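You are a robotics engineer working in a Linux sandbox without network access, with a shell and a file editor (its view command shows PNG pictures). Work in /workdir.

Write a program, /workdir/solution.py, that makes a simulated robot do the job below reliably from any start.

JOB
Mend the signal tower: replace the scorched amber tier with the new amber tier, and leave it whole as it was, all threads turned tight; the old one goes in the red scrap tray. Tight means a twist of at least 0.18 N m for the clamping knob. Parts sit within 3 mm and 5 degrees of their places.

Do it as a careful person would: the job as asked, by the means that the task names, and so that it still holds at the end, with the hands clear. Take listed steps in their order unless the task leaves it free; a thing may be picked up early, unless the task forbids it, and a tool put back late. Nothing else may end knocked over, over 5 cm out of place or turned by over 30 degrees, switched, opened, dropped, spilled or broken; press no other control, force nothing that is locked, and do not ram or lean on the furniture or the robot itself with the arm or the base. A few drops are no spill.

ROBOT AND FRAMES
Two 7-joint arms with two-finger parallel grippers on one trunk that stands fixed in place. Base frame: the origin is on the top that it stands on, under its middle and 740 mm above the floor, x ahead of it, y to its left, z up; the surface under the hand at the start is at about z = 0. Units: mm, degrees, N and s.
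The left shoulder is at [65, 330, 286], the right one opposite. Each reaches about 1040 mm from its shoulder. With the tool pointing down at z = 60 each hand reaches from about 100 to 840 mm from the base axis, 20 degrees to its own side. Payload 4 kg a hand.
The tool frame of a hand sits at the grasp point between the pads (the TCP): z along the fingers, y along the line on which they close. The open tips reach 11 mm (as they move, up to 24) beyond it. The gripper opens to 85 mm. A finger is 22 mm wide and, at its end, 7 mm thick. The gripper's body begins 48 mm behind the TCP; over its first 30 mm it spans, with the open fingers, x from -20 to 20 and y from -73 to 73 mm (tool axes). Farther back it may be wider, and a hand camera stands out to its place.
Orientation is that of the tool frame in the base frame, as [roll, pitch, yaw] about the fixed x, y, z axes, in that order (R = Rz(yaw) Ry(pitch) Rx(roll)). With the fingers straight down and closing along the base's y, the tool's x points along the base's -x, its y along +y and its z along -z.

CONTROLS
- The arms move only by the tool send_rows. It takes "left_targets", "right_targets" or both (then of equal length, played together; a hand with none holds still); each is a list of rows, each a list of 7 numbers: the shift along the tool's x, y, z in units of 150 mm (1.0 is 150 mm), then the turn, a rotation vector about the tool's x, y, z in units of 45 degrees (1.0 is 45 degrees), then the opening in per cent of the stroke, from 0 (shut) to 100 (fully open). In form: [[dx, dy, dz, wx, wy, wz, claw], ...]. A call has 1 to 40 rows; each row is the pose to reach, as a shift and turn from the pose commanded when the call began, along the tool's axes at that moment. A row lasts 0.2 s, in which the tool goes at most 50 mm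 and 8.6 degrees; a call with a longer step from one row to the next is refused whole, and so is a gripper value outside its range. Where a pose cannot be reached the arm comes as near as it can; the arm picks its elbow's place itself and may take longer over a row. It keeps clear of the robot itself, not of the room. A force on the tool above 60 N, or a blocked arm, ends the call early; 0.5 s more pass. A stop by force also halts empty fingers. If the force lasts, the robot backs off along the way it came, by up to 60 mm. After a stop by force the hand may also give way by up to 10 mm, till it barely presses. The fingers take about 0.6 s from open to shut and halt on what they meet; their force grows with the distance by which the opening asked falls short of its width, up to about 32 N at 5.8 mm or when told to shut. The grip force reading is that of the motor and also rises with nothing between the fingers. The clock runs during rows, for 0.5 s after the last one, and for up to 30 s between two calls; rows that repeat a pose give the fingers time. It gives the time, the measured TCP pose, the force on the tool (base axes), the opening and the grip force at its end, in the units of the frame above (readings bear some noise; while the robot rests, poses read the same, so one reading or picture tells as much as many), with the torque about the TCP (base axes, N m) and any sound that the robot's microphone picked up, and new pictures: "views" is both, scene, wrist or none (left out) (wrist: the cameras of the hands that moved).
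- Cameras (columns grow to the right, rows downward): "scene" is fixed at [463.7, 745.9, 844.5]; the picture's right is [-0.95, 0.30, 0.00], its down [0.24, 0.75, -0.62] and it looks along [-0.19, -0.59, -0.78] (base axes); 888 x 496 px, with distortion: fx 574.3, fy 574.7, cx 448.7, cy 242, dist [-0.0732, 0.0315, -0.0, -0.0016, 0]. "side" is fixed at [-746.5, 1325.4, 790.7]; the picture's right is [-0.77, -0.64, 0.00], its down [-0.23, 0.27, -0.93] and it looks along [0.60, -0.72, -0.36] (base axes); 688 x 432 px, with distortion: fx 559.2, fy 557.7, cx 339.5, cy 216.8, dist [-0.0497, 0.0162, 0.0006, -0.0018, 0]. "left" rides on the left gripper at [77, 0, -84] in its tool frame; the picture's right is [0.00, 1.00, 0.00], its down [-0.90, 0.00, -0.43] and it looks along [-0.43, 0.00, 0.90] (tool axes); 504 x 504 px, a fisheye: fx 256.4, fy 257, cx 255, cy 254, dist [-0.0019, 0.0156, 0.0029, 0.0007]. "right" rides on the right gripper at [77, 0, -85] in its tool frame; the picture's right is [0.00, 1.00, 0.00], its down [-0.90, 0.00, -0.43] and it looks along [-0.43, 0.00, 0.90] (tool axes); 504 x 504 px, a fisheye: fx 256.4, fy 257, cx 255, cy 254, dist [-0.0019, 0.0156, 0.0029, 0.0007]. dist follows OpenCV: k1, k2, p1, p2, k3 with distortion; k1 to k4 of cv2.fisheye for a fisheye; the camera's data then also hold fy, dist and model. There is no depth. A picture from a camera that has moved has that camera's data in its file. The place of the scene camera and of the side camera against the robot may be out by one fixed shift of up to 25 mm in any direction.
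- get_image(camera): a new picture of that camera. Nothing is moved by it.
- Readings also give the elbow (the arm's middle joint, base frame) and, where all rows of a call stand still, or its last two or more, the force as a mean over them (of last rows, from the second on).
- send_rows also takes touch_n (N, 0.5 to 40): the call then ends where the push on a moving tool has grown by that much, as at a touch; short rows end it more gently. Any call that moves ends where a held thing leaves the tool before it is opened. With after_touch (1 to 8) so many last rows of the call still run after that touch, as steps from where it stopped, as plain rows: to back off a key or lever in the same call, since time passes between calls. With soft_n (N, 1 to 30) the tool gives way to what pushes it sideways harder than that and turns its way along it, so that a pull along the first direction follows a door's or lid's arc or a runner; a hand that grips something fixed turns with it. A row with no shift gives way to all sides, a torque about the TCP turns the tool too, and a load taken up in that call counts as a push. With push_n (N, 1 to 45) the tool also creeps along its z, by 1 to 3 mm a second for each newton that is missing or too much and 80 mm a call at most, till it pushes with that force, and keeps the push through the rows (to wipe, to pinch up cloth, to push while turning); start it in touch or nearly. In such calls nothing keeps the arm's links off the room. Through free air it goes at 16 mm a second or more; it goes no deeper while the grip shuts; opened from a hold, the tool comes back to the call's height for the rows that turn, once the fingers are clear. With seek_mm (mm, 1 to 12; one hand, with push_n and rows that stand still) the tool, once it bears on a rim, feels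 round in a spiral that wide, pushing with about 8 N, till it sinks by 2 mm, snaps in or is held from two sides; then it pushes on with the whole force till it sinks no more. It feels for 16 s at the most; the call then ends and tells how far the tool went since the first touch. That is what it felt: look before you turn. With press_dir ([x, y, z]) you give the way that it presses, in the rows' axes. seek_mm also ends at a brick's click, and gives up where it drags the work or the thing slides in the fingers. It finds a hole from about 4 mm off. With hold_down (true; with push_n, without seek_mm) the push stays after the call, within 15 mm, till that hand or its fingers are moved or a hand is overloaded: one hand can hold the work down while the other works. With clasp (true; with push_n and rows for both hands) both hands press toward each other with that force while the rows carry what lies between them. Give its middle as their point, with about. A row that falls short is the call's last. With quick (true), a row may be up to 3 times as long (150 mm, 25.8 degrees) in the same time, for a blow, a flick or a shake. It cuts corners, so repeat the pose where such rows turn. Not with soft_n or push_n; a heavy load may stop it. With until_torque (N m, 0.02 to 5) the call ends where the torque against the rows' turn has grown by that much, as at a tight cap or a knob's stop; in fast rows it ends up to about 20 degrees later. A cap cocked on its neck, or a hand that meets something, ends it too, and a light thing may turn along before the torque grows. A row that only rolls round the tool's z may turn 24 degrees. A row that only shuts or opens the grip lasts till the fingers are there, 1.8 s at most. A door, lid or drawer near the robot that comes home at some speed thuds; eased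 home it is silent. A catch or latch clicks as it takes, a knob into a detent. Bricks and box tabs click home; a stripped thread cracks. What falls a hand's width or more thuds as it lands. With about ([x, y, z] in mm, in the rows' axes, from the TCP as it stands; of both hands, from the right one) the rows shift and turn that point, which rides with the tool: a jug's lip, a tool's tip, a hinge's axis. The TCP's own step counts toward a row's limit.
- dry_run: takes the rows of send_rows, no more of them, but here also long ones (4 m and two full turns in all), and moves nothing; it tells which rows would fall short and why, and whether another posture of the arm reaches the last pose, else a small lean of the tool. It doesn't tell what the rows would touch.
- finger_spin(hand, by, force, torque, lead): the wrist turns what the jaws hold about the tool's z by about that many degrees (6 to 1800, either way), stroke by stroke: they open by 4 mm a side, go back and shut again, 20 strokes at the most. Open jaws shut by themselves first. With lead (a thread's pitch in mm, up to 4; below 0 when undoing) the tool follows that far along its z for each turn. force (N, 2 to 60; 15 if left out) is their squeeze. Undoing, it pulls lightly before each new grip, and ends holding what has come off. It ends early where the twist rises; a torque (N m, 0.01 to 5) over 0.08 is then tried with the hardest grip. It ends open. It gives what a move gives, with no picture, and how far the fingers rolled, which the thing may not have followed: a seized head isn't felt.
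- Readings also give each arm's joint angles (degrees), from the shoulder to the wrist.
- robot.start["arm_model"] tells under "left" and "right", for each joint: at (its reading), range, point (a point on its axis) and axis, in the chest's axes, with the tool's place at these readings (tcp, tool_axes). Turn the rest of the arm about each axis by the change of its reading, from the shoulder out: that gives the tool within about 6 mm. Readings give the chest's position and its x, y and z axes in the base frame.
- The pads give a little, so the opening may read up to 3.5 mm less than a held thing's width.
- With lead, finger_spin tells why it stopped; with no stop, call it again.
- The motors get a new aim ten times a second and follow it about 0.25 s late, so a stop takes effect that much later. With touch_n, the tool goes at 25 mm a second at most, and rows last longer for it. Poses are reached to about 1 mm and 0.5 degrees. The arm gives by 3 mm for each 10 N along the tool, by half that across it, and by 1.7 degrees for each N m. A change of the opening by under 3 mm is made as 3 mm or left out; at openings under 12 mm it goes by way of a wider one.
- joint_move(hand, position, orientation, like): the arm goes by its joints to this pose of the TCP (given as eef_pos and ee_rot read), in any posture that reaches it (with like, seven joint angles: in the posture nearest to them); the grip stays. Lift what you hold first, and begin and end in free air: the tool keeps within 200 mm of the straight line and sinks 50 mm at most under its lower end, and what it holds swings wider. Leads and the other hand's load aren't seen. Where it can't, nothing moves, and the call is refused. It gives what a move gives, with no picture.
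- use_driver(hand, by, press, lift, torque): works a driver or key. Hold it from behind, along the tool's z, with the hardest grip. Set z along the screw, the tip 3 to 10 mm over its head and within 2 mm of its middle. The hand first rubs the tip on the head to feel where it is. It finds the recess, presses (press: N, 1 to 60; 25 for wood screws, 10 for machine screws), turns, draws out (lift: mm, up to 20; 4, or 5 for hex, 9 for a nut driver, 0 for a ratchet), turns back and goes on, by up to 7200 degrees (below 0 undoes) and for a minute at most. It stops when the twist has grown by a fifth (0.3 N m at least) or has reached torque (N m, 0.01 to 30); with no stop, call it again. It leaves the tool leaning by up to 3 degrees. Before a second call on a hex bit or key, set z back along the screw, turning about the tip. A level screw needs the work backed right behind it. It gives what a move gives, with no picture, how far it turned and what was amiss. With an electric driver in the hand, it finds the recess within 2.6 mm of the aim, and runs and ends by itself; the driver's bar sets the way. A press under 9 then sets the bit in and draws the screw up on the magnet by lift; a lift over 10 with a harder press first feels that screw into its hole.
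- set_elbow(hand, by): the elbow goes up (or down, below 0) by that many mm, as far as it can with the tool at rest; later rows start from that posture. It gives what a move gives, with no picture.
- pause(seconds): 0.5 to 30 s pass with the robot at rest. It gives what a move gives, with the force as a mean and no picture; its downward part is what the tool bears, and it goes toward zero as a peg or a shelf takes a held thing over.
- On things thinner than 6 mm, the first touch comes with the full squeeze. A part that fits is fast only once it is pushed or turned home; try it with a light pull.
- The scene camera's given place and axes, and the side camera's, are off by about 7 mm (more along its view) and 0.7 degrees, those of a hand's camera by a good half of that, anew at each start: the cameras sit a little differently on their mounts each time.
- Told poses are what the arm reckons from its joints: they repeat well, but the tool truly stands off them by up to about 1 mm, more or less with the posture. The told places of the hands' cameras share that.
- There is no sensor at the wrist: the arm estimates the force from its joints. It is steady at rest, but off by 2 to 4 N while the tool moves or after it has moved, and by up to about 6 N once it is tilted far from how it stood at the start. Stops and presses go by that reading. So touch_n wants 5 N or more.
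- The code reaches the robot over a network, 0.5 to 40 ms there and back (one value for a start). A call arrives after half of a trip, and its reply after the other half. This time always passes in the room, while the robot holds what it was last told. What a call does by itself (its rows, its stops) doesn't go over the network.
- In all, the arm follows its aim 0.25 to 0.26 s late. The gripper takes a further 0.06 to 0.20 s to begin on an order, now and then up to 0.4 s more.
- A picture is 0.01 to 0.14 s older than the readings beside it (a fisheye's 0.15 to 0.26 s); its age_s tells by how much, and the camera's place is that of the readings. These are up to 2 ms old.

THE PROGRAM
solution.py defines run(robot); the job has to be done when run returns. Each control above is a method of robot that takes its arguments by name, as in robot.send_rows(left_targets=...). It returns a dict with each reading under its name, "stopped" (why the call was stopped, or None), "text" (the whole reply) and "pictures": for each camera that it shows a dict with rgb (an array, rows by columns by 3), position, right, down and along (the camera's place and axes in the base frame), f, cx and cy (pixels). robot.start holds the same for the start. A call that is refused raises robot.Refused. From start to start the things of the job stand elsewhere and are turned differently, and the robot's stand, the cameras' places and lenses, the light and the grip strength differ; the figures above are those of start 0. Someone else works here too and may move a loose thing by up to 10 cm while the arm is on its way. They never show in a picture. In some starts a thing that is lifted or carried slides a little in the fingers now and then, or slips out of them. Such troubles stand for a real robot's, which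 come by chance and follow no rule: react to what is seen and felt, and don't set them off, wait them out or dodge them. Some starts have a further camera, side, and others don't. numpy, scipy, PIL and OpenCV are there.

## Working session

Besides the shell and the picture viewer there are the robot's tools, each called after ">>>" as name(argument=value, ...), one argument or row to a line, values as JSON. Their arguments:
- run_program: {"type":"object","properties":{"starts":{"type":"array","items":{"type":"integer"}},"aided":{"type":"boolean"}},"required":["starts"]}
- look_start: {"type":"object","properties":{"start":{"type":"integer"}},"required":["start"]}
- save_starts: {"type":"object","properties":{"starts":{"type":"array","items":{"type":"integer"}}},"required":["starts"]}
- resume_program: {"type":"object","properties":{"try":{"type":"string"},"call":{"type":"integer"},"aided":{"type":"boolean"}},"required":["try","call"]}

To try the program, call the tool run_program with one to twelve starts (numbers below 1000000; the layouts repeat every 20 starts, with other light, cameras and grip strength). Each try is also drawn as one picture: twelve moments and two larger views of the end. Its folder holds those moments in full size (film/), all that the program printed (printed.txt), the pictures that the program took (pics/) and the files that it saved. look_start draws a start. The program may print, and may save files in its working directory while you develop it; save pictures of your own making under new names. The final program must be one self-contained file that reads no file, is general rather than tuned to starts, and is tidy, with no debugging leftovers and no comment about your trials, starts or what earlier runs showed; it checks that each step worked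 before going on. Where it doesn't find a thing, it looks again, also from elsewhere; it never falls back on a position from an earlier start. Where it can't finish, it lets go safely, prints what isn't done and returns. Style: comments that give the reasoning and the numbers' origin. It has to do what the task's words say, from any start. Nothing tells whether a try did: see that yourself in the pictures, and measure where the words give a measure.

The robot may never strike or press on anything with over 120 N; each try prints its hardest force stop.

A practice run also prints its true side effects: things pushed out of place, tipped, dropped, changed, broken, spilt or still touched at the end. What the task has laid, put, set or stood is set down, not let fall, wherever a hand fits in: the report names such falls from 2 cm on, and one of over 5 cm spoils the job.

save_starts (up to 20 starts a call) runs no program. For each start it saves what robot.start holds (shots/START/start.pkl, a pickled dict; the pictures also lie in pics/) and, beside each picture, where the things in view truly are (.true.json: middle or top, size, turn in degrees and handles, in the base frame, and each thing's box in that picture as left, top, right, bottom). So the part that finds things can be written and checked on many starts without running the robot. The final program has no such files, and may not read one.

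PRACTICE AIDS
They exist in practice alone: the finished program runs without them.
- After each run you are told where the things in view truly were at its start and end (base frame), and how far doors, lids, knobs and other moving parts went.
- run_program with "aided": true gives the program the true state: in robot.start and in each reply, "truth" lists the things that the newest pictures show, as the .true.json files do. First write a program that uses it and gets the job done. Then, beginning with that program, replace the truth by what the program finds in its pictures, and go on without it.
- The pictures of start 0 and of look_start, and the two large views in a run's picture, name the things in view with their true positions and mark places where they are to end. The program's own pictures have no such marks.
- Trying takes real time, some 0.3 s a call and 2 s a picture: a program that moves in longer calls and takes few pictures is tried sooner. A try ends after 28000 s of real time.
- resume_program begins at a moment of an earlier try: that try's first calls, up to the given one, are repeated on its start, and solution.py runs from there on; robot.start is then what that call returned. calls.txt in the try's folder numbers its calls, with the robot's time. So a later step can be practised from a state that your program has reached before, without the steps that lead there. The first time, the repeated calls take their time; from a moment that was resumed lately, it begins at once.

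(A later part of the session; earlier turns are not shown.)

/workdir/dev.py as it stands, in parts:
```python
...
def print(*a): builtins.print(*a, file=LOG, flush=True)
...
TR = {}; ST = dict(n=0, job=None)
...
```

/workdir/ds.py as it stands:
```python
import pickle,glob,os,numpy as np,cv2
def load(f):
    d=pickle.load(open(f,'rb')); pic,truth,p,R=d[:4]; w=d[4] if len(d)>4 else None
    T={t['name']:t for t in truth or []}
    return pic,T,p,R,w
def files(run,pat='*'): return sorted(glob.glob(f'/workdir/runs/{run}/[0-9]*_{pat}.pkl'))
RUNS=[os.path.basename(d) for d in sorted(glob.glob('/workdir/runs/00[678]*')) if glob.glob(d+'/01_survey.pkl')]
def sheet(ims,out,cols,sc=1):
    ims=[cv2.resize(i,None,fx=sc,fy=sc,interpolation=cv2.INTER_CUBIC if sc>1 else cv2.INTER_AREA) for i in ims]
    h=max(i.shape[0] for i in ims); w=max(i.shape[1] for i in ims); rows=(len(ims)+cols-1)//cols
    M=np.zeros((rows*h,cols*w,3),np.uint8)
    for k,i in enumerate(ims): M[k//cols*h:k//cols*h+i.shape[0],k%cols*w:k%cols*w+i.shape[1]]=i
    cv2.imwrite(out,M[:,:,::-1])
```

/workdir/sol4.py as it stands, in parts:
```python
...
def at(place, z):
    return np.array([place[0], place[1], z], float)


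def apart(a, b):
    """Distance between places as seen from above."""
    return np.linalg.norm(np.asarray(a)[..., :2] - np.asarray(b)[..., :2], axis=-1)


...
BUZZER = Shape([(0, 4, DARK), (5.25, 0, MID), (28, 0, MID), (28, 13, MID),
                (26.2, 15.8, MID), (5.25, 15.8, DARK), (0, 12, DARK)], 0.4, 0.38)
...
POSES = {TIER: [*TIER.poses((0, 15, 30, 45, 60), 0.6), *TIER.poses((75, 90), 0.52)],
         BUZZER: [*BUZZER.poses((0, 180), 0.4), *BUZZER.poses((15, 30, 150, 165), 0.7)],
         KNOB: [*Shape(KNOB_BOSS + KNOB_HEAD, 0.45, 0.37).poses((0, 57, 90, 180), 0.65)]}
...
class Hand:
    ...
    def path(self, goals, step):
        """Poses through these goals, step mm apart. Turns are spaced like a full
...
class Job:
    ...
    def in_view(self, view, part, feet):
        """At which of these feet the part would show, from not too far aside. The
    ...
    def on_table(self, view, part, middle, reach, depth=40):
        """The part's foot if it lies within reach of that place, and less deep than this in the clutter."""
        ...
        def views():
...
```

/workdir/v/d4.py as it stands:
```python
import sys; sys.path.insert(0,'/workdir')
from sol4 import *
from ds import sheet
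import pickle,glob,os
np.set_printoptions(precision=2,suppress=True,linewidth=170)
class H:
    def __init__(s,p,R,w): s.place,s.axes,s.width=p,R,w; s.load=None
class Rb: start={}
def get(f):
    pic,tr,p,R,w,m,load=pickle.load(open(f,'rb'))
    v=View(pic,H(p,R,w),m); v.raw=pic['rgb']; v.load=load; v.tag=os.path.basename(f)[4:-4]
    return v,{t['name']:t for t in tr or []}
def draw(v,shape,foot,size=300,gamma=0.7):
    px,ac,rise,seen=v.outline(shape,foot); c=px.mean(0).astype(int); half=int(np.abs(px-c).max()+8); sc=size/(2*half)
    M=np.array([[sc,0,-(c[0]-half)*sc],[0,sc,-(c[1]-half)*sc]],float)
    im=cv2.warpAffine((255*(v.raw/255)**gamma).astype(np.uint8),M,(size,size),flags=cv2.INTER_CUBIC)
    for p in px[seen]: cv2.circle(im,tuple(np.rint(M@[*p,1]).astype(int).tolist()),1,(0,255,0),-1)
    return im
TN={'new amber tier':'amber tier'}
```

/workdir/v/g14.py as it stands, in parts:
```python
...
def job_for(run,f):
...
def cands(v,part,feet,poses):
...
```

>>> run_program(
  starts=[60402,60302,60512,60518,60603,60604,60605,60606,60607,60608,60609,60610],
  aided=true,
)

```text
start 60402: the program ran to its end; ended at 915 s after 347 calls; force stops 0; side effects: none; picture: runs/043_start60402/film.png
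truly, at the start (base frame, mm): green tier middle [365.0, 180.0, 54.0], turned -90.0 degrees; amber tier middle [253.0, 61.0, 18.0], turned 160.0 degrees; red tier middle [365.0, 180.0, 126.0], turned -90.0 degrees; buzzer middle [365.0, 180.0, 152.0], turned -90.0 degrees; clamping knob middle [365.0, 180.0, 172.0], turned -90.0 degrees; scorched amber tier middle [365.0, 180.0, 90.0], turned -90.0 degrees; red scrap tray top [365.0, 370.0, 4.0], turned -90.0 degrees; scrap tray middle [365.0, 370.0, 15.0], turned -90.0 degrees
truly, at the end (base frame, mm): green tier middle [365.0, 180.0, 54.0], turned -90.0 degrees; amber tier middle [364.0, 180.0, 90.0], turned 160.0 degrees; red tier middle [366.0, 180.0, 126.0], turned -89.0 degrees; buzzer middle [365.0, 180.0, 152.0], turned -90.0 degrees; clamping knob middle [365.0, 180.0, 172.0], turned -23.0 degrees; scorched amber tier middle [365.0, 369.0, 22.0], turned -150.0 degrees; red scrap tray top [365.0, 370.0, 4.0], turned -90.0 degrees; tower leaflet middle [617.0, 283.0, 133.0], turned -101.0 degrees; scrap tray middle [365.0, 370.0, 15.0], turned -90.0 degrees
INJECT drop scorched amber tier [365.7 298.1  64.2]
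scorched amber tier: it is not between the fingers
The knob resists with 0.30 N m.
The tower is mended, and the scorched tier is in the tray.

start 60302: the program ran to its end; ended at 879 s after 351 calls; force stops 0; side effects: none; picture: runs/043_start60302/film.png
truly, at the start (base frame, mm): green tier middle [365.0, 180.0, 54.0], turned -90.0 degrees; amber tier middle [253.0, 61.0, 18.0], turned 160.0 degrees; red tier middle [365.0, 180.0, 126.0], turned -90.0 degrees; buzzer middle [365.0, 180.0, 152.0], turned -90.0 degrees; clamping knob middle [365.0, 180.0, 172.0], turned -90.0 degrees; scorched amber tier middle [365.0, 180.0, 90.0], turned -90.0 degrees; red scrap tray top [365.0, 370.0, 4.0], turned -90.0 degrees; tower leaflet middle [617.0, 283.0, 133.0], turned -101.0 degrees; red tape gun middle [304.0, 704.0, 29.0], turned 10.0 degrees; scrap tray middle [365.0, 370.0, 15.0], turned -90.0 degrees
truly, at the end (base frame, mm): green tier middle [365.0, 180.0, 54.0], turned -90.0 degrees; amber tier middle [366.0, 180.0, 90.0], turned 160.0 degrees; red tier middle [365.0, 181.0, 126.0], turned -91.0 degrees; buzzer middle [364.0, 180.0, 152.0], turned -90.0 degrees; clamping knob middle [365.0, 180.0, 172.0], turned -37.0 degrees; scorched amber tier middle [365.0, 371.0, 22.0], turned -107.0 degrees; red scrap tray top [365.0, 370.0, 4.0], turned -90.0 degrees; tower leaflet middle [617.0, 283.0, 133.0], turned -101.0 degrees; scrap tray middle [365.0, 370.0, 15.0], turned -90.0 degrees
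INJECT drop scorched amber tier [365.1 298.2  64.7]
scorched amber tier: it is not between the fingers
The knob resists with 0.67 N m.
The tower is mended, and the scorched tier is in the tray.

start 60512: the program ran to its end; ended at 535 s after 570 calls; force stops 0; side effects: none; picture: runs/043_start60512/film.png
truly, at the start (base frame, mm): green tier middle [365.0, 380.0, 54.0], turned -90.0 degrees; amber tier middle [277.0, 355.0, 18.0], turned 18.0 degrees; red tier middle [365.0, 380.0, 126.0], turned -90.0 degrees; buzzer middle [365.0, 380.0, 152.0], turned -90.0 degrees; clamping knob middle [365.0, 380.0, 172.0], turned -90.0 degrees; scorched amber tier middle [365.0, 380.0, 90.0], turned -90.0 degrees; red scrap tray top [365.0, 570.0, 4.0], turned -90.0 degrees; black plug middle [346.0, -75.0, 6.0], turned 179.0 degrees; red plug middle [308.0, -5.0, 6.0], turned 179.0 degrees; yellow plug middle [270.0, -90.0, 6.0], turned 179.0 degrees; blue plug middle [232.0, 35.0, 6.0], turned 179.0 degrees; wiring chart middle [684.0, -230.0, 133.0], turned -90.0 degrees
truly, at the end (base frame, mm): green tier middle [365.0, 380.0, 54.0], turned -90.0 degrees; amber tier middle [365.0, 380.0, 90.0], turned 10.0 degrees; red tier middle [366.0, 380.0, 126.0], turned -90.0 degrees; buzzer middle [350.0, 291.0, 8.0], turned -90.0 degrees; clamping knob middle [415.0, 245.0, 13.0], turned -178.0 degrees; scorched amber tier middle [365.0, 570.0, 22.0], turned -60.0 degrees; red scrap tray top [365.0, 570.0, 4.0], turned -90.0 degrees; tower leaflet middle [686.0, 459.0, 133.0], turned -85.0 degrees
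 row 2 (left hand): the arm was blocked (hand on something outside); the commanded pose is now the measured one
buzzer: stopped in row 2 (left hand): the arm was blocked (hand on something outside); the commanded pose is now the measured one
buzzer: stopped in row 1 (left hand): the arm was blocked (hand on something outside); the commanded pose is now the measured one
buzzer: stopped in row 2 (left hand): the arm was blocked (hand on something outside); the commanded pose is now the measured one
Stopped: the buzzer did not get to its place. Not done: put the buzzer back; screw the knob tight.

start 60518: the program ran to its end; ended at 1008 s after 421 calls; force stops 0; side effects: none; picture: runs/043_start60518/film.png
truly, at the start (base frame, mm): green tier middle [365.0, 380.0, 54.0], turned -90.0 degrees; amber tier middle [225.0, 341.0, 18.0], turned -175.0 degrees; red tier middle [365.0, 380.0, 126.0], turned -90.0 degrees; buzzer middle [365.0, 380.0, 152.0], turned -90.0 degrees; clamping knob middle [365.0, 380.0, 172.0], turned -90.0 degrees; scorched amber tier middle [365.0, 380.0, 90.0], turned -90.0 degrees; red scrap tray top [365.0, 570.0, 4.0], turned -90.0 degrees; red plug middle [308.0, -5.0, 6.0], turned 179.0 degrees; black plug middle [346.0, -75.0, 6.0], turned 179.0 degrees; blue plug middle [232.0, 35.0, 6.0], turned 179.0 degrees; yellow plug middle [270.0, -90.0, 6.0], turned 179.0 degrees
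truly, at the end (base frame, mm): green tier middle [366.0, 380.0, 54.0], turned -91.0 degrees; amber tier middle [366.0, 380.0, 90.0], turned -52.0 degrees; red tier middle [365.0, 380.0, 126.0], turned -123.0 degrees; buzzer middle [366.0, 380.0, 152.0], turned -91.0 degrees; clamping knob middle [365.0, 380.0, 172.0], turned 40.0 degrees; scorched amber tier middle [365.0, 568.0, 22.0], turned -110.0 degrees; red scrap tray top [365.0, 570.0, 4.0], turned -90.0 degrees; tower leaflet middle [564.0, 446.0, 133.0], turned -89.0 degrees; scrap tray middle [365.0, 570.0, 15.0], turned -90.0 degrees
INJECT drop new amber tier [297.4 360.8 225.2]
new amber tier: it is not between the fingers
new amber tier: the arm fell short
red tier: it is not seen where it was
INJECT drop clamping knob [393.5 235.8  59.1]
clamping knob: it is not between the fingers
The knob resists with 0.41 N m.
The tower is mended, and the scorched tier is in the tray.

start 60603: the program ran to its end; ended at 929 s after 381 calls; force stops 0; side effects: none; picture: runs/043_start60603/film.png
truly, at the start (base frame, mm): green tier middle [365.0, 280.0, 54.0], turned -90.0 degrees; amber tier middle [410.0, 139.0, 18.0], turned -81.0 degrees; red tier middle [365.0, 280.0, 126.0], turned -90.0 degrees; buzzer middle [365.0, 280.0, 152.0], turned -90.0 degrees; clamping knob middle [365.0, 280.0, 172.0], turned -90.0 degrees; scorched amber tier middle [365.0, 280.0, 90.0], turned -90.0 degrees; red scrap tray top [365.0, 470.0, 4.0], turned -90.0 degrees; scrap tray middle [365.0, 470.0, 15.0], turned -90.0 degrees
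truly, at the end (base frame, mm): green tier middle [365.0, 280.0, 54.0], turned -90.0 degrees; amber tier middle [365.0, 280.0, 90.0], turned -91.0 degrees; red tier middle [366.0, 280.0, 126.0], turned 55.0 degrees; buzzer middle [366.0, 280.0, 152.0], turned -90.0 degrees; clamping knob middle [365.0, 280.0, 172.0], turned -174.0 degrees; scorched amber tier middle [364.0, 470.0, 22.0], turned -60.0 degrees; red scrap tray top [365.0, 470.0, 4.0], turned -90.0 degrees; scrap tray middle [365.0, 470.0, 15.0], turned -90.0 degrees; tower leaflet middle [667.0, 308.0, 133.0], turned -92.0 degrees
INJECT drop clamping knob [427.6 312.9 224.7]
clamping knob: it is not between the fingers
INJECT drop red tier [334.9 212.5 225. ]
red tier: it is not between the fingers
The knob resists with 0.65 N m.
The tower is mended, and the scorched tier is in the tray.

start 60604: the program ran to its end; ended at 764 s after 312 calls; force stops 0; side effects: none; picture: runs/043_start60604/film.png
truly, at the start (base frame, mm): green tier middle [365.0, 180.0, 54.0], turned -90.0 degrees; amber tier middle [296.0, 18.0, 18.0], turned -119.0 degrees; red tier middle [365.0, 180.0, 126.0], turned -90.0 degrees; buzzer middle [365.0, 180.0, 152.0], turned -90.0 degrees; clamping knob middle [365.0, 180.0, 172.0], turned -90.0 degrees; scorched amber tier middle [365.0, 180.0, 90.0], turned -90.0 degrees; red scrap tray top [365.0, 370.0, 4.0], turned -90.0 degrees; tower leaflet middle [571.0, 283.0, 133.0], turned -90.0 degrees; scrap tray middle [365.0, 370.0, 15.0], turned -90.0 degrees; red tape gun middle [304.0, 704.0, 29.0], turned 10.0 degrees
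truly, at the end (base frame, mm): green tier middle [365.0, 180.0, 54.0], turned -90.0 degrees; amber tier middle [364.0, 180.0, 90.0], turned -119.0 degrees; red tier middle [365.0, 180.0, 126.0], turned -89.0 degrees; buzzer middle [365.0, 180.0, 152.0], turned -71.0 degrees; clamping knob middle [365.0, 180.0, 172.0], turned -22.0 degrees; scorched amber tier middle [366.0, 370.0, 22.0], turned -113.0 degrees; red scrap tray top [365.0, 370.0, 4.0], turned -90.0 degrees; tower leaflet middle [571.0, 283.0, 133.0], turned -90.0 degrees; scrap tray middle [365.0, 370.0, 15.0], turned -90.0 degrees
red tier: it is not between the fingers
INJECT drop buzzer [422.2  82.4 224.2]
buzzer: it is not between the fingers
The knob resists with 0.33 N m.
The tower is mended, and the scorched tier is in the tray.

start 60605: the program ran to its end; ended at 774 s after 322 calls; force stops 0; side effects: none; picture: runs/043_start60605/film.png
truly, at the start (base frame, mm): green tier middle [365.0, 180.0, 54.0], turned -90.0 degrees; amber tier middle [248.0, 31.0, 18.0], turned -2.0 degrees; red tier middle [365.0, 180.0, 126.0], turned -90.0 degrees; buzzer middle [365.0, 180.0, 152.0], turned -90.0 degrees; clamping knob middle [365.0, 180.0, 172.0], turned -90.0 degrees; scorched amber tier middle [365.0, 180.0, 90.0], turned -90.0 degrees; red scrap tray top [365.0, 370.0, 4.0], turned -90.0 degrees; tower leaflet middle [611.0, 142.0, 133.0], turned -91.0 degrees; scrap tray middle [365.0, 370.0, 15.0], turned -90.0 degrees
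truly, at the end (base frame, mm): green tier middle [364.0, 180.0, 54.0], turned -90.0 degrees; amber tier middle [364.0, 180.0, 90.0], turned -13.0 degrees; red tier middle [366.0, 180.0, 126.0], turned -94.0 degrees; buzzer middle [365.0, 180.0, 152.0], turned 75.0 degrees; clamping knob middle [365.0, 180.0, 172.0], turned -30.0 degrees; scorched amber tier middle [364.0, 371.0, 22.0], turned -60.0 degrees; red scrap tray top [365.0, 370.0, 4.0], turned -90.0 degrees; tower leaflet middle [611.0, 142.0, 133.0], turned -91.0 degrees; scrap tray middle [365.0, 370.0, 15.0], turned -90.0 degrees
INJECT drop buzzer [352.   84.7 224.6]
buzzer: it is not between the fingers
INJECT drop new amber tier [366.2 180.2 225. ]
new amber tier: it is not between the fingers
The knob resists with 0.53 N m.
The tower is mended, and the scorched tier is in the tray.

start 60606: the program ran to its end; ended at 897 s after 364 calls; force stops 0; side effects: none; picture: runs/043_start60606/film.png
truly, at the start (base frame, mm): green tier middle [365.0, 180.0, 54.0], turned -90.0 degrees; amber tier middle [447.0, 211.0, 18.0], turned -139.0 degrees; red tier middle [365.0, 180.0, 126.0], turned -90.0 degrees; buzzer middle [365.0, 180.0, 152.0], turned -90.0 degrees; clamping knob middle [365.0, 180.0, 172.0], turned -90.0 degrees; scorched amber tier middle [365.0, 180.0, 90.0], turned -90.0 degrees; red scrap tray top [365.0, 370.0, 4.0], turned -90.0 degrees; scrap tray middle [365.0, 370.0, 15.0], turned -90.0 degrees; tower leaflet middle [623.0, 192.0, 133.0], turned -86.0 degrees; red tape gun middle [304.0, 704.0, 29.0], turned 10.0 degrees; blue plug middle [232.0, -165.0, 6.0], turned 180.0 degrees; red plug middle [308.0, -205.0, 6.0], turned 180.0 degrees
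truly, at the end (base frame, mm): green tier middle [366.0, 180.0, 54.0], turned -90.0 degrees; amber tier middle [366.0, 180.0, 90.0], turned 31.0 degrees; red tier middle [366.0, 180.0, 126.0], turned -84.0 degrees; buzzer middle [365.0, 180.0, 152.0], turned -75.0 degrees; clamping knob middle [365.0, 180.0, 172.0], turned 59.0 degrees; scorched amber tier middle [365.0, 370.0, 22.0], turned 132.0 degrees; red scrap tray top [365.0, 371.0, 4.0], turned -90.0 degrees; tower leaflet middle [623.0, 192.0, 133.0], turned -86.0 degrees; scrap tray middle [365.0, 371.0, 15.0], turned -90.0 degrees
INJECT drop scorched amber tier [375.6 274.9 225.4]
scorched amber tier: it is not between the fingers
INJECT drop clamping knob [390.5 112.6 224.8]
clamping knob: it is not between the fingers
The knob resists with 0.50 N m.
The tower is mended, and the scorched tier is in the tray.

start 60607: the program ran to its end; ended at 1269 s after 518 calls; force stops 0; side effects: none; picture: runs/043_start60607/film.png
truly, at the start (base frame, mm): green tier middle [365.0, 180.0, 54.0], turned -90.0 degrees; amber tier middle [328.0, 88.0, 18.0], turned -167.0 degrees; red tier middle [365.0, 180.0, 126.0], turned -90.0 degrees; buzzer middle [365.0, 180.0, 152.0], turned -90.0 degrees; clamping knob middle [365.0, 180.0, 172.0], turned -90.0 degrees; scorched amber tier middle [365.0, 180.0, 90.0], turned -90.0 degrees; red scrap tray top [365.0, 370.0, 4.0], turned -90.0 degrees; blue plug middle [232.0, -165.0, 6.0], turned 180.0 degrees; red plug middle [308.0, -205.0, 6.0], turned 180.0 degrees; scrap tray middle [365.0, 370.0, 15.0], turned -90.0 degrees; red tape gun middle [304.0, 704.0, 29.0], turned 10.0 degrees; tower leaflet middle [652.0, 232.0, 133.0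], turned -98.0 degrees
truly, at the end (base frame, mm): green tier middle [365.0, 180.0, 54.0], turned -90.0 degrees; amber tier middle [366.0, 181.0, 90.0], turned -147.0 degrees; red tier middle [365.0, 180.0, 126.0], turned -89.0 degrees; buzzer middle [365.0, 179.0, 152.0], turned 167.0 degrees; clamping knob middle [365.0, 180.0, 172.0], turned -12.0 degrees; scorched amber tier middle [360.0, 370.0, 22.0], turned 26.0 degrees; red scrap tray top [362.0, 369.0, 4.0], turned -91.0 degrees; scrap tray middle [362.0, 369.0, 15.0], turned -91.0 degrees; tower leaflet middle [652.0, 232.0, 133.0], turned -98.0 degrees
INJECT drop scorched amber tier [365.  315.4 225. ]
scorched amber tier: it is not between the fingers
scorched amber tier: it is not seen where it was
scorched amber tier: the fingers met something else
INJECT drop red tier [364.  178.6 224.2]
red tier: it is not between the fingers
buzzer: it is not seen where it was
The knob resists with 0.52 N m.
The tower is mended, and the scorched tier is in the tray.

start 60608: the program ran to its end; ended at 810 s after 320 calls; force stops 0; side effects: none; picture: runs/043_start60608/film.png
truly, at the start (base frame, mm): green tier middle [365.0, 280.0, 54.0], turned -90.0 degrees; amber tier middle [386.0, 124.0, 18.0], turned 69.0 degrees; red tier middle [365.0, 280.0, 126.0], turned -90.0 degrees; buzzer middle [365.0, 280.0, 152.0], turned -90.0 degrees; clamping knob middle [365.0, 280.0, 172.0], turned -90.0 degrees; scorched amber tier middle [365.0, 280.0, 90.0], turned -90.0 degrees; red scrap tray top [365.0, 470.0, 4.0], turned -90.0 degrees; scrap tray middle [365.0, 470.0, 15.0], turned -90.0 degrees; tower leaflet middle [603.0, 192.0, 133.0], turned -102.0 degrees; red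 plug middle [308.0, -105.0, 6.0], turned 180.0 degrees
truly, at the end (base frame, mm): green tier middle [365.0, 280.0, 54.0], turned -90.0 degrees; amber tier middle [365.0, 280.0, 90.0], turned 70.0 degrees; red tier middle [365.0, 280.0, 126.0], turned -85.0 degrees; buzzer middle [365.0, 280.0, 152.0], turned -89.0 degrees; clamping knob middle [365.0, 280.0, 172.0], turned -24.0 degrees; scorched amber tier middle [366.0, 500.0, 22.0], turned 22.0 degrees; red scrap tray top [365.0, 500.0, 4.0], turned -94.0 degrees; tower leaflet middle [603.0, 192.0, 133.0], turned -102.0 degrees; scrap tray middle [365.0, 500.0, 15.0], turned -94.0 degrees
INJECT drop scorched amber tier [357.4 339.5 224.7]
scorched amber tier: it is not between the fingers
INJECT drop buzzer [362.8 279.2 224.7]
buzzer: it is not between the fingers
The knob resists with 0.51 N m.
The tower is mended, and the scorched tier is in the tray.

start 60609: the program ran to its end; ended at 1005 s after 415 calls; force stops 0; side effects: none; picture: runs/043_start60609/film.png
truly, at the start (base frame, mm): green tier middle [365.0, 180.0, 54.0], turned -90.0 degrees; amber tier middle [365.0, -19.0, 18.0], turned -144.0 degrees; red tier middle [365.0, 180.0, 126.0], turned -90.0 degrees; buzzer middle [365.0, 180.0, 152.0], turned -90.0 degrees; clamping knob middle [365.0, 180.0, 172.0], turned -90.0 degrees; scorched amber tier middle [365.0, 180.0, 90.0], turned -90.0 degrees; red scrap tray top [365.0, 370.0, 4.0], turned -90.0 degrees; scrap tray middle [365.0, 370.0, 15.0], turned -90.0 degrees
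truly, at the end (base frame, mm): green tier middle [365.0, 180.0, 54.0], turned -90.0 degrees; amber tier middle [365.0, 181.0, 90.0], turned -163.0 degrees; red tier middle [365.0, 180.0, 126.0], turned -89.0 degrees; buzzer middle [365.0, 180.0, 152.0], turned -89.0 degrees; clamping knob middle [365.0, 180.0, 172.0], turned 158.0 degrees; scorched amber tier middle [366.0, 369.0, 22.0], turned -60.0 degrees; red scrap tray top [365.0, 370.0, 4.0], turned -90.0 degrees; tower leaflet middle [602.0, 189.0, 133.0], turned -90.0 degrees; scrap tray middle [365.0, 370.0, 15.0], turned -90.0 degrees
INJECT drop clamping knob [285.6  59.6 224.5]
clamping knob: it is not between the fingers
clamping knob: it has moved
INJECT drop new amber tier [364.1  81.2 225.7]
new amber tier: it is not between the fingers
The knob resists with 0.42 N m.
The tower is mended, and the scorched tier is in the tray.

start 60610: the program ran to its end; ended at 791 s after 315 calls; force stops 0; side effects: none; picture: runs/043_start60610/film.png
truly, at the start (base frame, mm): green tier middle [365.0, 180.0, 54.0], turned -90.0 degrees; amber tier middle [210.0, 34.0, 18.0], turned -38.0 degrees; red tier middle [365.0, 180.0, 126.0], turned -90.0 degrees; buzzer middle [365.0, 180.0, 152.0], turned -90.0 degrees; clamping knob middle [365.0, 180.0, 172.0], turned -90.0 degrees; scorched amber tier middle [365.0, 180.0, 90.0], turned -90.0 degrees; red scrap tray top [365.0, 370.0, 4.0], turned -90.0 degrees; tower leaflet middle [549.0, 58.0, 133.0], turned -89.0 degrees; blue plug middle [232.0, -165.0, 6.0], turned 179.0 degrees; scrap tray middle [365.0, 370.0, 15.0], turned -90.0 degrees; red plug middle [308.0, -205.0, 6.0], turned 179.0 degrees
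truly, at the end (base frame, mm): green tier middle [365.0, 180.0, 54.0], turned -94.0 degrees; amber tier middle [365.0, 181.0, 90.0], turned -71.0 degrees; red tier middle [365.0, 180.0, 126.0], turned -125.0 degrees; buzzer middle [365.0, 180.0, 152.0], turned -127.0 degrees; clamping knob middle [365.0, 180.0, 172.0], turned 89.0 degrees; scorched amber tier middle [365.0, 369.0, 22.0], turned -110.0 degrees; red scrap tray top [365.0, 370.0, 4.0], turned -90.0 degrees; tower leaflet middle [552.0, 58.0, 133.0], turned -90.0 degrees; scrap tray middle [365.0, 370.0, 15.0], turned -90.0 degrees
INJECT drop red tier [442.6 266.3 224.4]
red tier: it is not between the fingers
INJECT drop clamping knob [364.9 181.2 224.9]
clamping knob: it is not between the fingers
The knob resists with 0.62 N m.
The tower is mended, and the scorched tier is in the tray.
```

```bash
cd /workdir && f(){ echo == $1; grep -v "^   \(cal\|hand\|spin\|LOST\)" runs/043_start$1/log.txt | awk "/$2/{f=1} f" | head -$3 | cut -c1-170; }; f 60512 "INJECT drop buzz" 14; f 60608 "INJECT drop scor" 20; grep -B3 -A3 "red tier: it is not seen" runs/043_start60518/log.txt | cut -c1-150;  grep -B3 -A3 "buzzer: it is not seen" runs/043_start60607/log.txt | cut -c1-150
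```

```text
== 60512
INJECT drop buzzer [350.4 291.7 225. ]
buzzer: it is not between the fingers
   dropped? [488s #44] buzzer 450 None err None true [350. 291.   0.] 0 0 0.0
   dropped? [496s #45] buzzer 450 [764.2 259.8   0. ] err [414.2 -31.2   0. ] 0 0 0.0
[496s #45] found buzzer [764.2 259.8   0. ] err [414.2 -31.2   0. ] (0, 0)
   plan buzzer [764.2 259.8   0. ] [array([764.2, 259.8,  25. ]), -110, 30.0]
buzzer: the arm fell short
on the way up: stopped in row 3 (left hand): the arm was blocked (hand on something outside); the commanded pose is now the measured one
   plan buzzer [764.2 259.8   0. ] [array([764.2, 259.8,  25. ]), -110, 30.0]
buzzer: row 1 steps farther than a row can; nothing moved
   plan buzzer [764.2 259.8   0. ] [array([764.2, 259.8,  25. ]), -110, 30.0]
buzzer: stopped in row 12 (left hand): the arm was blocked (hand on something outside); the commanded pose is now the measured one
   plan buzzer [764.2 259.8   0. ] [array([764.2, 259.8,  25. ]), -110, 30.0]
buzzer: stopped in row 1 (left hand): the arm was blocked (hand on something outside); the commanded pose is now the measured one
== 60608
INJECT drop scorched amber tier [357.4 339.5 224.7]
scorched amber tier: it is not between the fingers
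   plan scorch [358.2 339.9   0. ] [array([358.2, 339.9,  25. ]), -230, 42]
   dropped? [388s #25] scorch 130 [332.7 367.1   0. ] err [-1.3 -0.9  0. ] 0 0 -55.0
[388s #25] found scorched amber tier [332.7 367.1   0. ] err [-1.3 -0.9  0. ] (0, 0)
   plan scorch [332.7 367.1   0. ] [array([332.7, 367.1,  25. ]), -260, 42]
   dropped? [418s #26] scorch 18 [333.  368.1   0. ] err [-1.   0.1  0. ] 0 0 -55.0
[431s #26] took scorched amber tier 55.8 [-53.7, 18.2, -9.8, 119.8, -32.6, 71.7, 142.4]
   stock [365. 500.] []
   plan scorch [365. 500.   4.] [array([365., 500.,  29.]), -90, np.float64(42.0)]
   stock [365. 500.] []
   go {'step': 5, 'touch_n': 8} to [364.5 500.5  18.5] at [365.  500.7  28.5] F [-1.5, 1.1, 2.0] T [-0.09, -0.32, -0.01] stopped in row 13 (left hand): the force on the t
   plan scorch [364.4 500.9   4. ] [array([364.4, 500.9,  29. ]), -90, 42]
[459s #30] found scorched amber tier [364.6 500.1   4. ] err [-1.4  0.1  0. ] False
   plan new am [384.3 125.3   0. ] [array([384.3, 125.3,  25. ]), -90, 42]
[464s #31] found new amber tier [384.6 125.    0. ] err [-1.4  1.   0. ] False
   plan new am [384.6 125.    0. ] [array([384.6, 125. ,  25. ]), -90, 42]
[480s #33] took new amber tier 55.0 [51.4, 37.9, -0.1, 83.4, 24.4, 93.7, -147.5]
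   go {'step': 5, 'touch_n': 8} to [363.1 280.   87.1] at [363.2 280.5  96.6] F [-0.1, 1.5, 2.4] T [-0.35, 0.01, 0.06] stopped in row 22 (left hand): the force on the to
[497s #36] found new amber tier [362.8 280.5  70.6] err [-2.2  0.5 -1.4] False
   plan red ti [469.8 147.6   0. ] [array([469.8, 147.6,  27. ]), -80, 0.0]
[558s #40] found red tier [469.4 148.    0. ] err [2.4 0.  0. ] False
   plan red ti [469.4 148.    0. ] [array([469.4, 148. ,  27. ]), -80, 0.0]
red tier: it is not seen where it was
   plan red ti [469.4 148.    0. ] [array([469.4, 148. ,  27. ]), -130, 0.0]
[569s #42] found red tier [426.6 119.5   0. ] err [2.6 0.5 0. ] False
   plan red ti [426.6 119.5   0. ] [array([426.6, 119.5,  27. ]), -50, 0.0]
   plan buzzer [480.4 250.7   0. ] [array([480.4, 250.7,  22.5]), -20, 0.0]
[928s #57] found buzzer [480.5 250.2   0. ] err [-0.5 -0.8  0. ] False
   plan buzzer [480.5 250.2   0. ] [array([480.5, 250.2,  22.5]), -20, 0.0]
buzzer: it is not seen where it was
   plan buzzer [480.5 250.2   0. ] [array([480.5, 250.2,  22.5]), -120, 0.0]
[940s #59] found buzzer [510.6 311.8   0. ] err [-1.4 -0.2  0. ] False
   plan buzzer [510.6 311.8   0. ] [array([510.6, 311.8,  22.5]), -20, 0.0]
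```

View /workdir/runs/043_start60512/film.png

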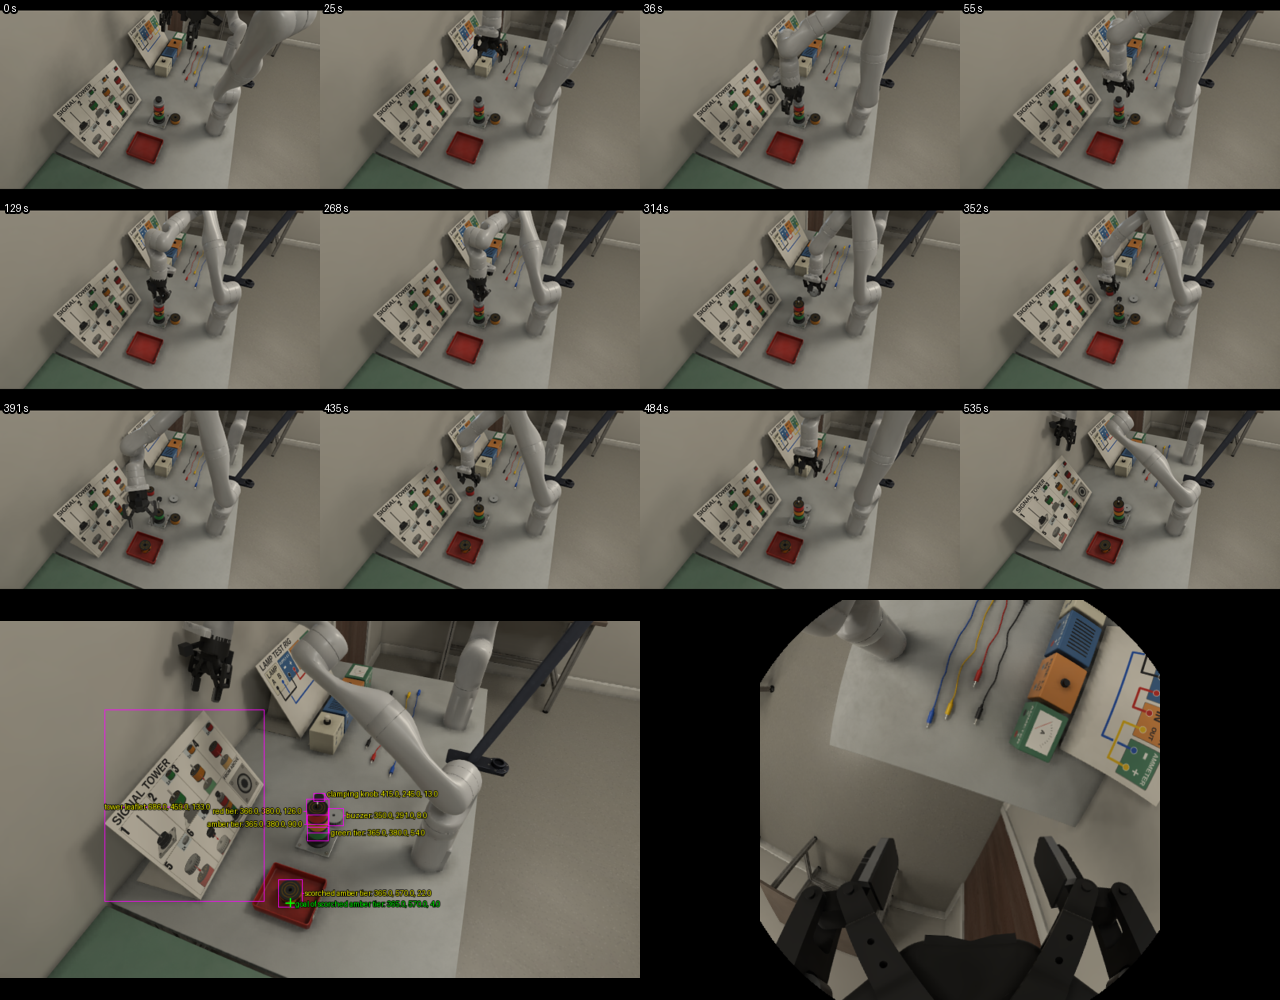

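```bash
cd /workdir/v && python3 - <<'E'
from d4 import *
for f in sorted(glob.glob('/workdir/runs/043_start60608/02[3-8]*.pkl')):
    d=pickle.load(open(f,'rb')); print(f[-22:],[(t.get('centre') or t.get('top')) for t in d[1] if 'tray' in t['name']])
for f in sorted(glob.glob('/workdir/runs/043_start60610/*.pkl')):
    d=pickle.load(open(f,'rb')); x=[(t.get('centre'),t['yaw']) for t in d[1] if 'leaflet' in t['name']]
    if x: print(f[-18:-4],x[0],end='; ')
E
echo; tail -12 /workdir/runs/043_start60512/calls.txt | cut -c1-160; grep -v "^   \(cal\|hand\|spin\|LOST\)" /workdir/runs/043_start60610/log.txt | awk "/INJECT drop red/{f=1} f" | head -12 | cut -c1-170
cat > g27.py <<'E'
from d4 import *
import re,random
from multiprocessing import Pool
cv2.setNumThreads(1)
exec(open('g14.py').read().split('def job_for')[1].split('def one')[0].join(['def job_for','']))
FL=[q for q in POSES[BUZZER] if q.tilt%180==0]
def one(f):
    run=os.path.dirname(f); J,TR=job_for(run,f); v,tr=get(f); p=J.buzzer; t=TR['buzzer']
    if v.load or v.tool[2]<200: return
    got=[]
    v.match_dropped=lambda part,feet: got.extend(cands(v,part,feet,FL))
    p.dropped=True
    J.on_table(v,p,v.tool,450,10)
    c=t['centre']; vis=c[2]<12 and J.in_view(v,p,at(c,0))
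    T=[g for g in got if apart(g[3:5],c)<10]; N=[g for g in got if apart(g[3:5],c)>=20 and g[1]>.4 and g[2]>.3]
    b=lambda G: None if not G else max(G,key=lambda g:g[1]+.4*g[2])
    return f[14:],vis,apart(v.eye,c),b(T),b(N)
if __name__=='__main__':
    F=sorted(glob.glob('/workdir/runs/04[123]*/*views.pkl')); random.seed(0); random.shuffle(F); F=F[:170]+glob.glob('/workdir/runs/043_start60512/045*')
    with Pool(2) as Q: R=[r for r in Q.map(one,F,4) if r]
    V=[r for r in R if r[1]]; print(len(R),'visible',len(V),'found',sum(r[3] is not None for r in V))
    print('true scores',np.sort([r[3][1] for r in V if r[3]])); print('true sup',np.sort([r[3][2] for r in V if r[3]]))
    for r in R:
        if r[4]: print('false',r[0],np.array(r[4]))
E
time python3 g27.py
```

```text
art60608/023_views.pkl [[365.0, 470.0, 4.0], [365.0, 470.0, 15.0]]
08/024_reach_tower.pkl [[365.0, 470.0, 4.0], [365.0, 470.0, 15.0]]
art60608/025_views.pkl [[365.0, 500.0, 4.0], [365.0, 500.0, 15.0]]
08/026_reach_table.pkl [[365.0, 500.0, 4.0], [365.0, 500.0, 15.0]]
art60608/027_scrap.pkl [[365.0, 500.0, 4.0], [365.0, 500.0, 15.0]]
60608/028_set_down.pkl [[365.0, 500.0, 4.0], [365.0, 500.0, 15.0]]
0/001_lookouts ([549.0, 58.0, 133.0], -89.0); 0/002_lookouts ([549.0, 58.0, 133.0], -89.0); 610/003_survey ([549.0, 58.0, 133.0], -89.0); 610/004_survey ([549.0, 58.0, 133.0], -89.0); 610/005_survey ([549.0, 58.0, 133.0], -89.0); 610/006_survey ([549.0, 58.0, 133.0], -89.0); 610/007_survey ([549.0, 58.0, 133.0], -89.0); 0610/008_views ([549.0, 58.0, 133.0], -89.0); 09_reach_tower ([549.0, 58.0, 133.0], -89.0); 0/010_set_down ([549.0, 58.0, 133.0], -89.0); 0/011_set_down ([549.0, 58.0, 133.0], -89.0); 0610/012_views ([549.0, 58.0, 133.0], -89.0); 0610/013_views ([549.0, 58.0, 133.0], -89.0); 14_reach_tower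 ([549.0, 58.0, 133.0], -89.0); 0/015_set_down ([549.0, 58.0, 133.0], -89.0); 0/016_set_down ([549.0, 58.0, 133.0], -89.0); 0610/017_views ([549.0, 58.0, 133.0], -89.0); 0610/018_views ([549.0, 58.0, 133.0], -89.0); 19_reach_tower ([549.0, 58.0, 133.0], -89.0); 0610/020_views ([552.0, 58.0, 133.0], -90.0); 21_reach_table ([552.0, 58.0, 133.0], -90.0); 0/022_set_down ([552.0, 58.0, 133.0], -90.0); 0/023_set_down ([552.0, 58.0, 133.0], -90.0); 0610/024_views ([552.0, 58.0, 133.0], -90.0); 0610/025_views ([552.0, 58.0, 133.0], -90.0); 26_reach_tower ([552.0, 58.0, 133.0], -90.0); 0610/027_scrap ([552.0, 58.0, 133.0], -90.0); 0/028_set_down ([552.0, 58.0, 133.0], -90.0); 0/029_set_down ([552.0, 58.0, 133.0], -90.0); 0610/030_views ([552.0, 58.0, 133.0], -90.0); 0610/031_views ([552.0, 58.0, 133.0], -90.0); 32_reach_table ([552.0, 58.0, 133.0], -90.0); 33_reach_table ([552.0, 58.0, 133.0], -90.0); 60610/034_aims ([552.0, 58.0, 133.0], -90.0); 60610/035_aims ([552.0, 58.0, 133.0], -90.0); 0610/036_views ([552.0, 58.0, 133.0], -90.0); 0610/037_views ([552.0, 58.0, 133.0], -90.0); 38_reach_table ([552.0, 58.0, 133.0], -90.0); 39_reach_table ([552.0, 58.0, 133.0], -90.0); 60610/040_aims ([552.0, 58.0, 133.0], -90.0); 60610/041_aims ([552.0, 58.0, 133.0], -90.0); 0610/042_views ([552.0, 58.0, 133.0], -90.0); 0610/043_views ([552.0, 58.0, 133.0], -90.0); 44_reach_table ([552.0, 58.0, 133.0], -90.0); 45_reach_table ([552.0, 58.0, 133.0], -90.0); 60610/046_aims ([552.0, 58.0, 133.0], -90.0); 60610/047_aims ([552.0, 58.0, 133.0], -90.0); 0610/048_views ([552.0, 58.0, 133.0], -90.0); 0610/049_views ([552.0, 58.0, 133.0], -90.0); 50_reach_table ([552.0, 58.0, 133.0], -90.0); 51_reach_table ([552.0, 58.0, 133.0], -90.0); 0610/052_views ([552.0, 58.0, 133.0], -90.0); 53_reach_tower ([552.0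, 58.0, 133.0], -90.0); 60610/054_aims ([552.0, 58.0, 133.0], -90.0); 60610/055_aims ([552.0, 58.0, 133.0], -90.0); 60610/056_aims ([552.0, 58.0, 133.0], -90.0); 0610/057_views ([552.0, 58.0, 133.0], -90.0); 
558 530.2 s dry_run
559 530.2 s dry_run
560 530.2 s dry_run
561 530.2 s dry_run
562 530.2 s dry_run
563 530.2 s dry_run
564 530.2 s dry_run
565 530.2 s dry_run
566 530.2 s dry_run
567 531.6 s send_rows
568 534.5 s send_rows
569 535.4 s set_elbow
INJECT drop red tier [442.6 266.3 224.4]
red tier: it is not between the fingers
   plan red ti [520. 350.   0.] [array([520., 350.,  27.]), -90, 0.0]
   dropped? [347s #20] red ti 130 [412.5 260.5   0. ] err [-0.5  0.5  0. ] 0 0 13.0
[347s #20] found red tier [412.5 260.5   0. ] err [-0.5  0.5  0. ] (0, 0)
   plan red ti [412.5 260.5   0. ] [array([412.5, 260.5,  27. ]), -60, 0.0]
   dropped? [374s #21] red ti 18 [413.2 260.7   0. ] err [0.2 0.7 0. ] 0 0 13.0
[388s #21] took red tier 54.5 [38.2, 13.6, 33.6, 109.2, -8.7, 60.0, -120.9]
   plan red ti [520. 350.   0.] [array([520., 350.,  27.]), -90, np.float64(0.0)]
   stock [365. 370.] []
   go {'step': 5, 'touch_n': 8} to [519.  349.4  20.9] at [518.9 348.9  31.5] F [0.3, -0.1, 3.6] T [-0.14, 0.17, 0.02] stopped in row 14 (left hand): the force on the to
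   plan red ti [519.2 349.1   0. ] [array([519.2, 349.1,  27. ]), -90, 0.0]
171 visible 64 found 63
true scores [0.69 0.69 0.72 0.72 0.73 0.73 0.74 0.74 0.74 0.75 0.76 0.76 0.76 0.77 0.77 0.77 0.78 0.78 0.79 0.79 0.79 0.79 0.79 0.8  0.8  0.8  0.8  0.8  0.8  0.8  0.81 0.81 0.81
 0.81 0.81 0.81 0.82 0.82 0.82 0.83 0.84 0.84 0.84 0.84 0.85 0.85 0.85 0.85 0.85 0.85 0.86 0.86 0.86 0.86 0.86 0.86 0.87 0.87 0.87 0.87 0.87 0.88 0.91]
true sup [0.53 0.55 0.55 0.56 0.56 0.56 0.57 0.57 0.58 0.58 0.58 0.58 0.6  0.6  0.61 0.61 0.61 0.61 0.62 0.63 0.63 0.64 0.64 0.64 0.65 0.65 0.65 0.66 0.66 0.66 0.66 0.66 0.66
 0.67 0.67 0.67 0.68 0.68 0.68 0.69 0.69 0.69 0.69 0.7  0.7  0.7  0.71 0.71 0.72 0.72 0.72 0.73 0.73 0.73 0.73 0.74 0.74 0.74 0.74 0.75 0.75 0.79 0.82]
false 041_start60402/067_views.pkl [  0.     0.56   0.38 735.48  51.53  51.  ]
false 042_start60514/050_views.pkl [  0.     0.6    0.44 529.41 344.    58.  ]
false 042_start60511/040_views.pkl [  0.     0.43   0.38 522.26 258.43 111.  ]
false 043_start60402/045_views.pkl [  0.     0.53   0.36 736.8   52.16  61.  ]
false 042_start60511/014_views.pkl [  0.     0.46   0.34 443.47 159.53  63.  ]
false 043_start60518/029_views.pkl [  0.     0.49   0.32 483.18 502.62 108.  ]
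false 043_start60518/057_views.pkl [180.     0.4    0.37  94.9  318.06  90.  ]
false 042_start60400/035_views.pkl [  0.     0.53   0.33 494.72 339.13 106.  ]
false 042_start60518/028_views.pkl [  0.     0.55   0.36 491.67 542.48  50.  ]
false 043_start60604/008_views.pkl [180.     0.45   0.31 497.72 334.86  79.  ]
false 041_start60400/012_views.pkl [  0.     0.47   0.38 343.8  204.29  39.  ]
false 041_start60404/058_views.pkl [180.     0.41   0.39  90.11 324.77  79.  ]
false 043_start60302/046_views.pkl [  0.     0.54   0.39 725.53  56.68  49.  ]
false 042_start60512/049_views.pkl [  0.     0.43   0.36 764.83 259.95  97.  ]
false 043_start60512/022_views.pkl [  0.     0.41   0.33 374.85 451.07  56.  ]
false 041_start60404/046_views.pkl [180.     0.42   0.36 394.38 148.56  76.  ]
false 041_start60404/032_views.pkl [  0.     0.41   0.31 482.78 332.59  61.  ]
false 043_start60518/054_views.pkl [180.     0.41   0.33  94.57 318.48  90.  ]
false 043_start60607/012_views.pkl [   0.      0.47    0.37  223.39 -165.09   44.  ]
false 042_start60515/037_views.pkl [180.     0.41   0.47 816.71   7.33  45.  ]
false 042_start60518/052_views.pkl [ 180.      0.58    0.36  450.06 -199.52   53.  ]
false 042_start60401/037_views.pkl [180.     0.4    0.4  395.42 200.16  76.  ]
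false 043_start60604/017_views.pkl [180.     0.4    0.36 395.06 148.88  77.  ]
false 043_start60607/025_views.pkl [  0.     0.45   0.35 390.81 465.78  39.  ]
false 043_start60603/031_views.pkl [180.     0.48   0.36  92.5  321.79  61.  ]
false 041_start60404/064_views.pkl [180.     0.41   0.36  89.63 324.95  78.  ]
false 041_start60400/021_views.pkl [  0.     0.65   0.36  98.25 316.07  48.  ]
false 042_start60513/021_views.pkl [180.     0.49   0.45 105.26 329.68  76.  ]
false 043_start60512/045_views.pkl [  0.     0.44   0.34 764.26 259.78 100.  ]
real	2m0.717s
user	3m40.441s
sys	0m12.010s
```

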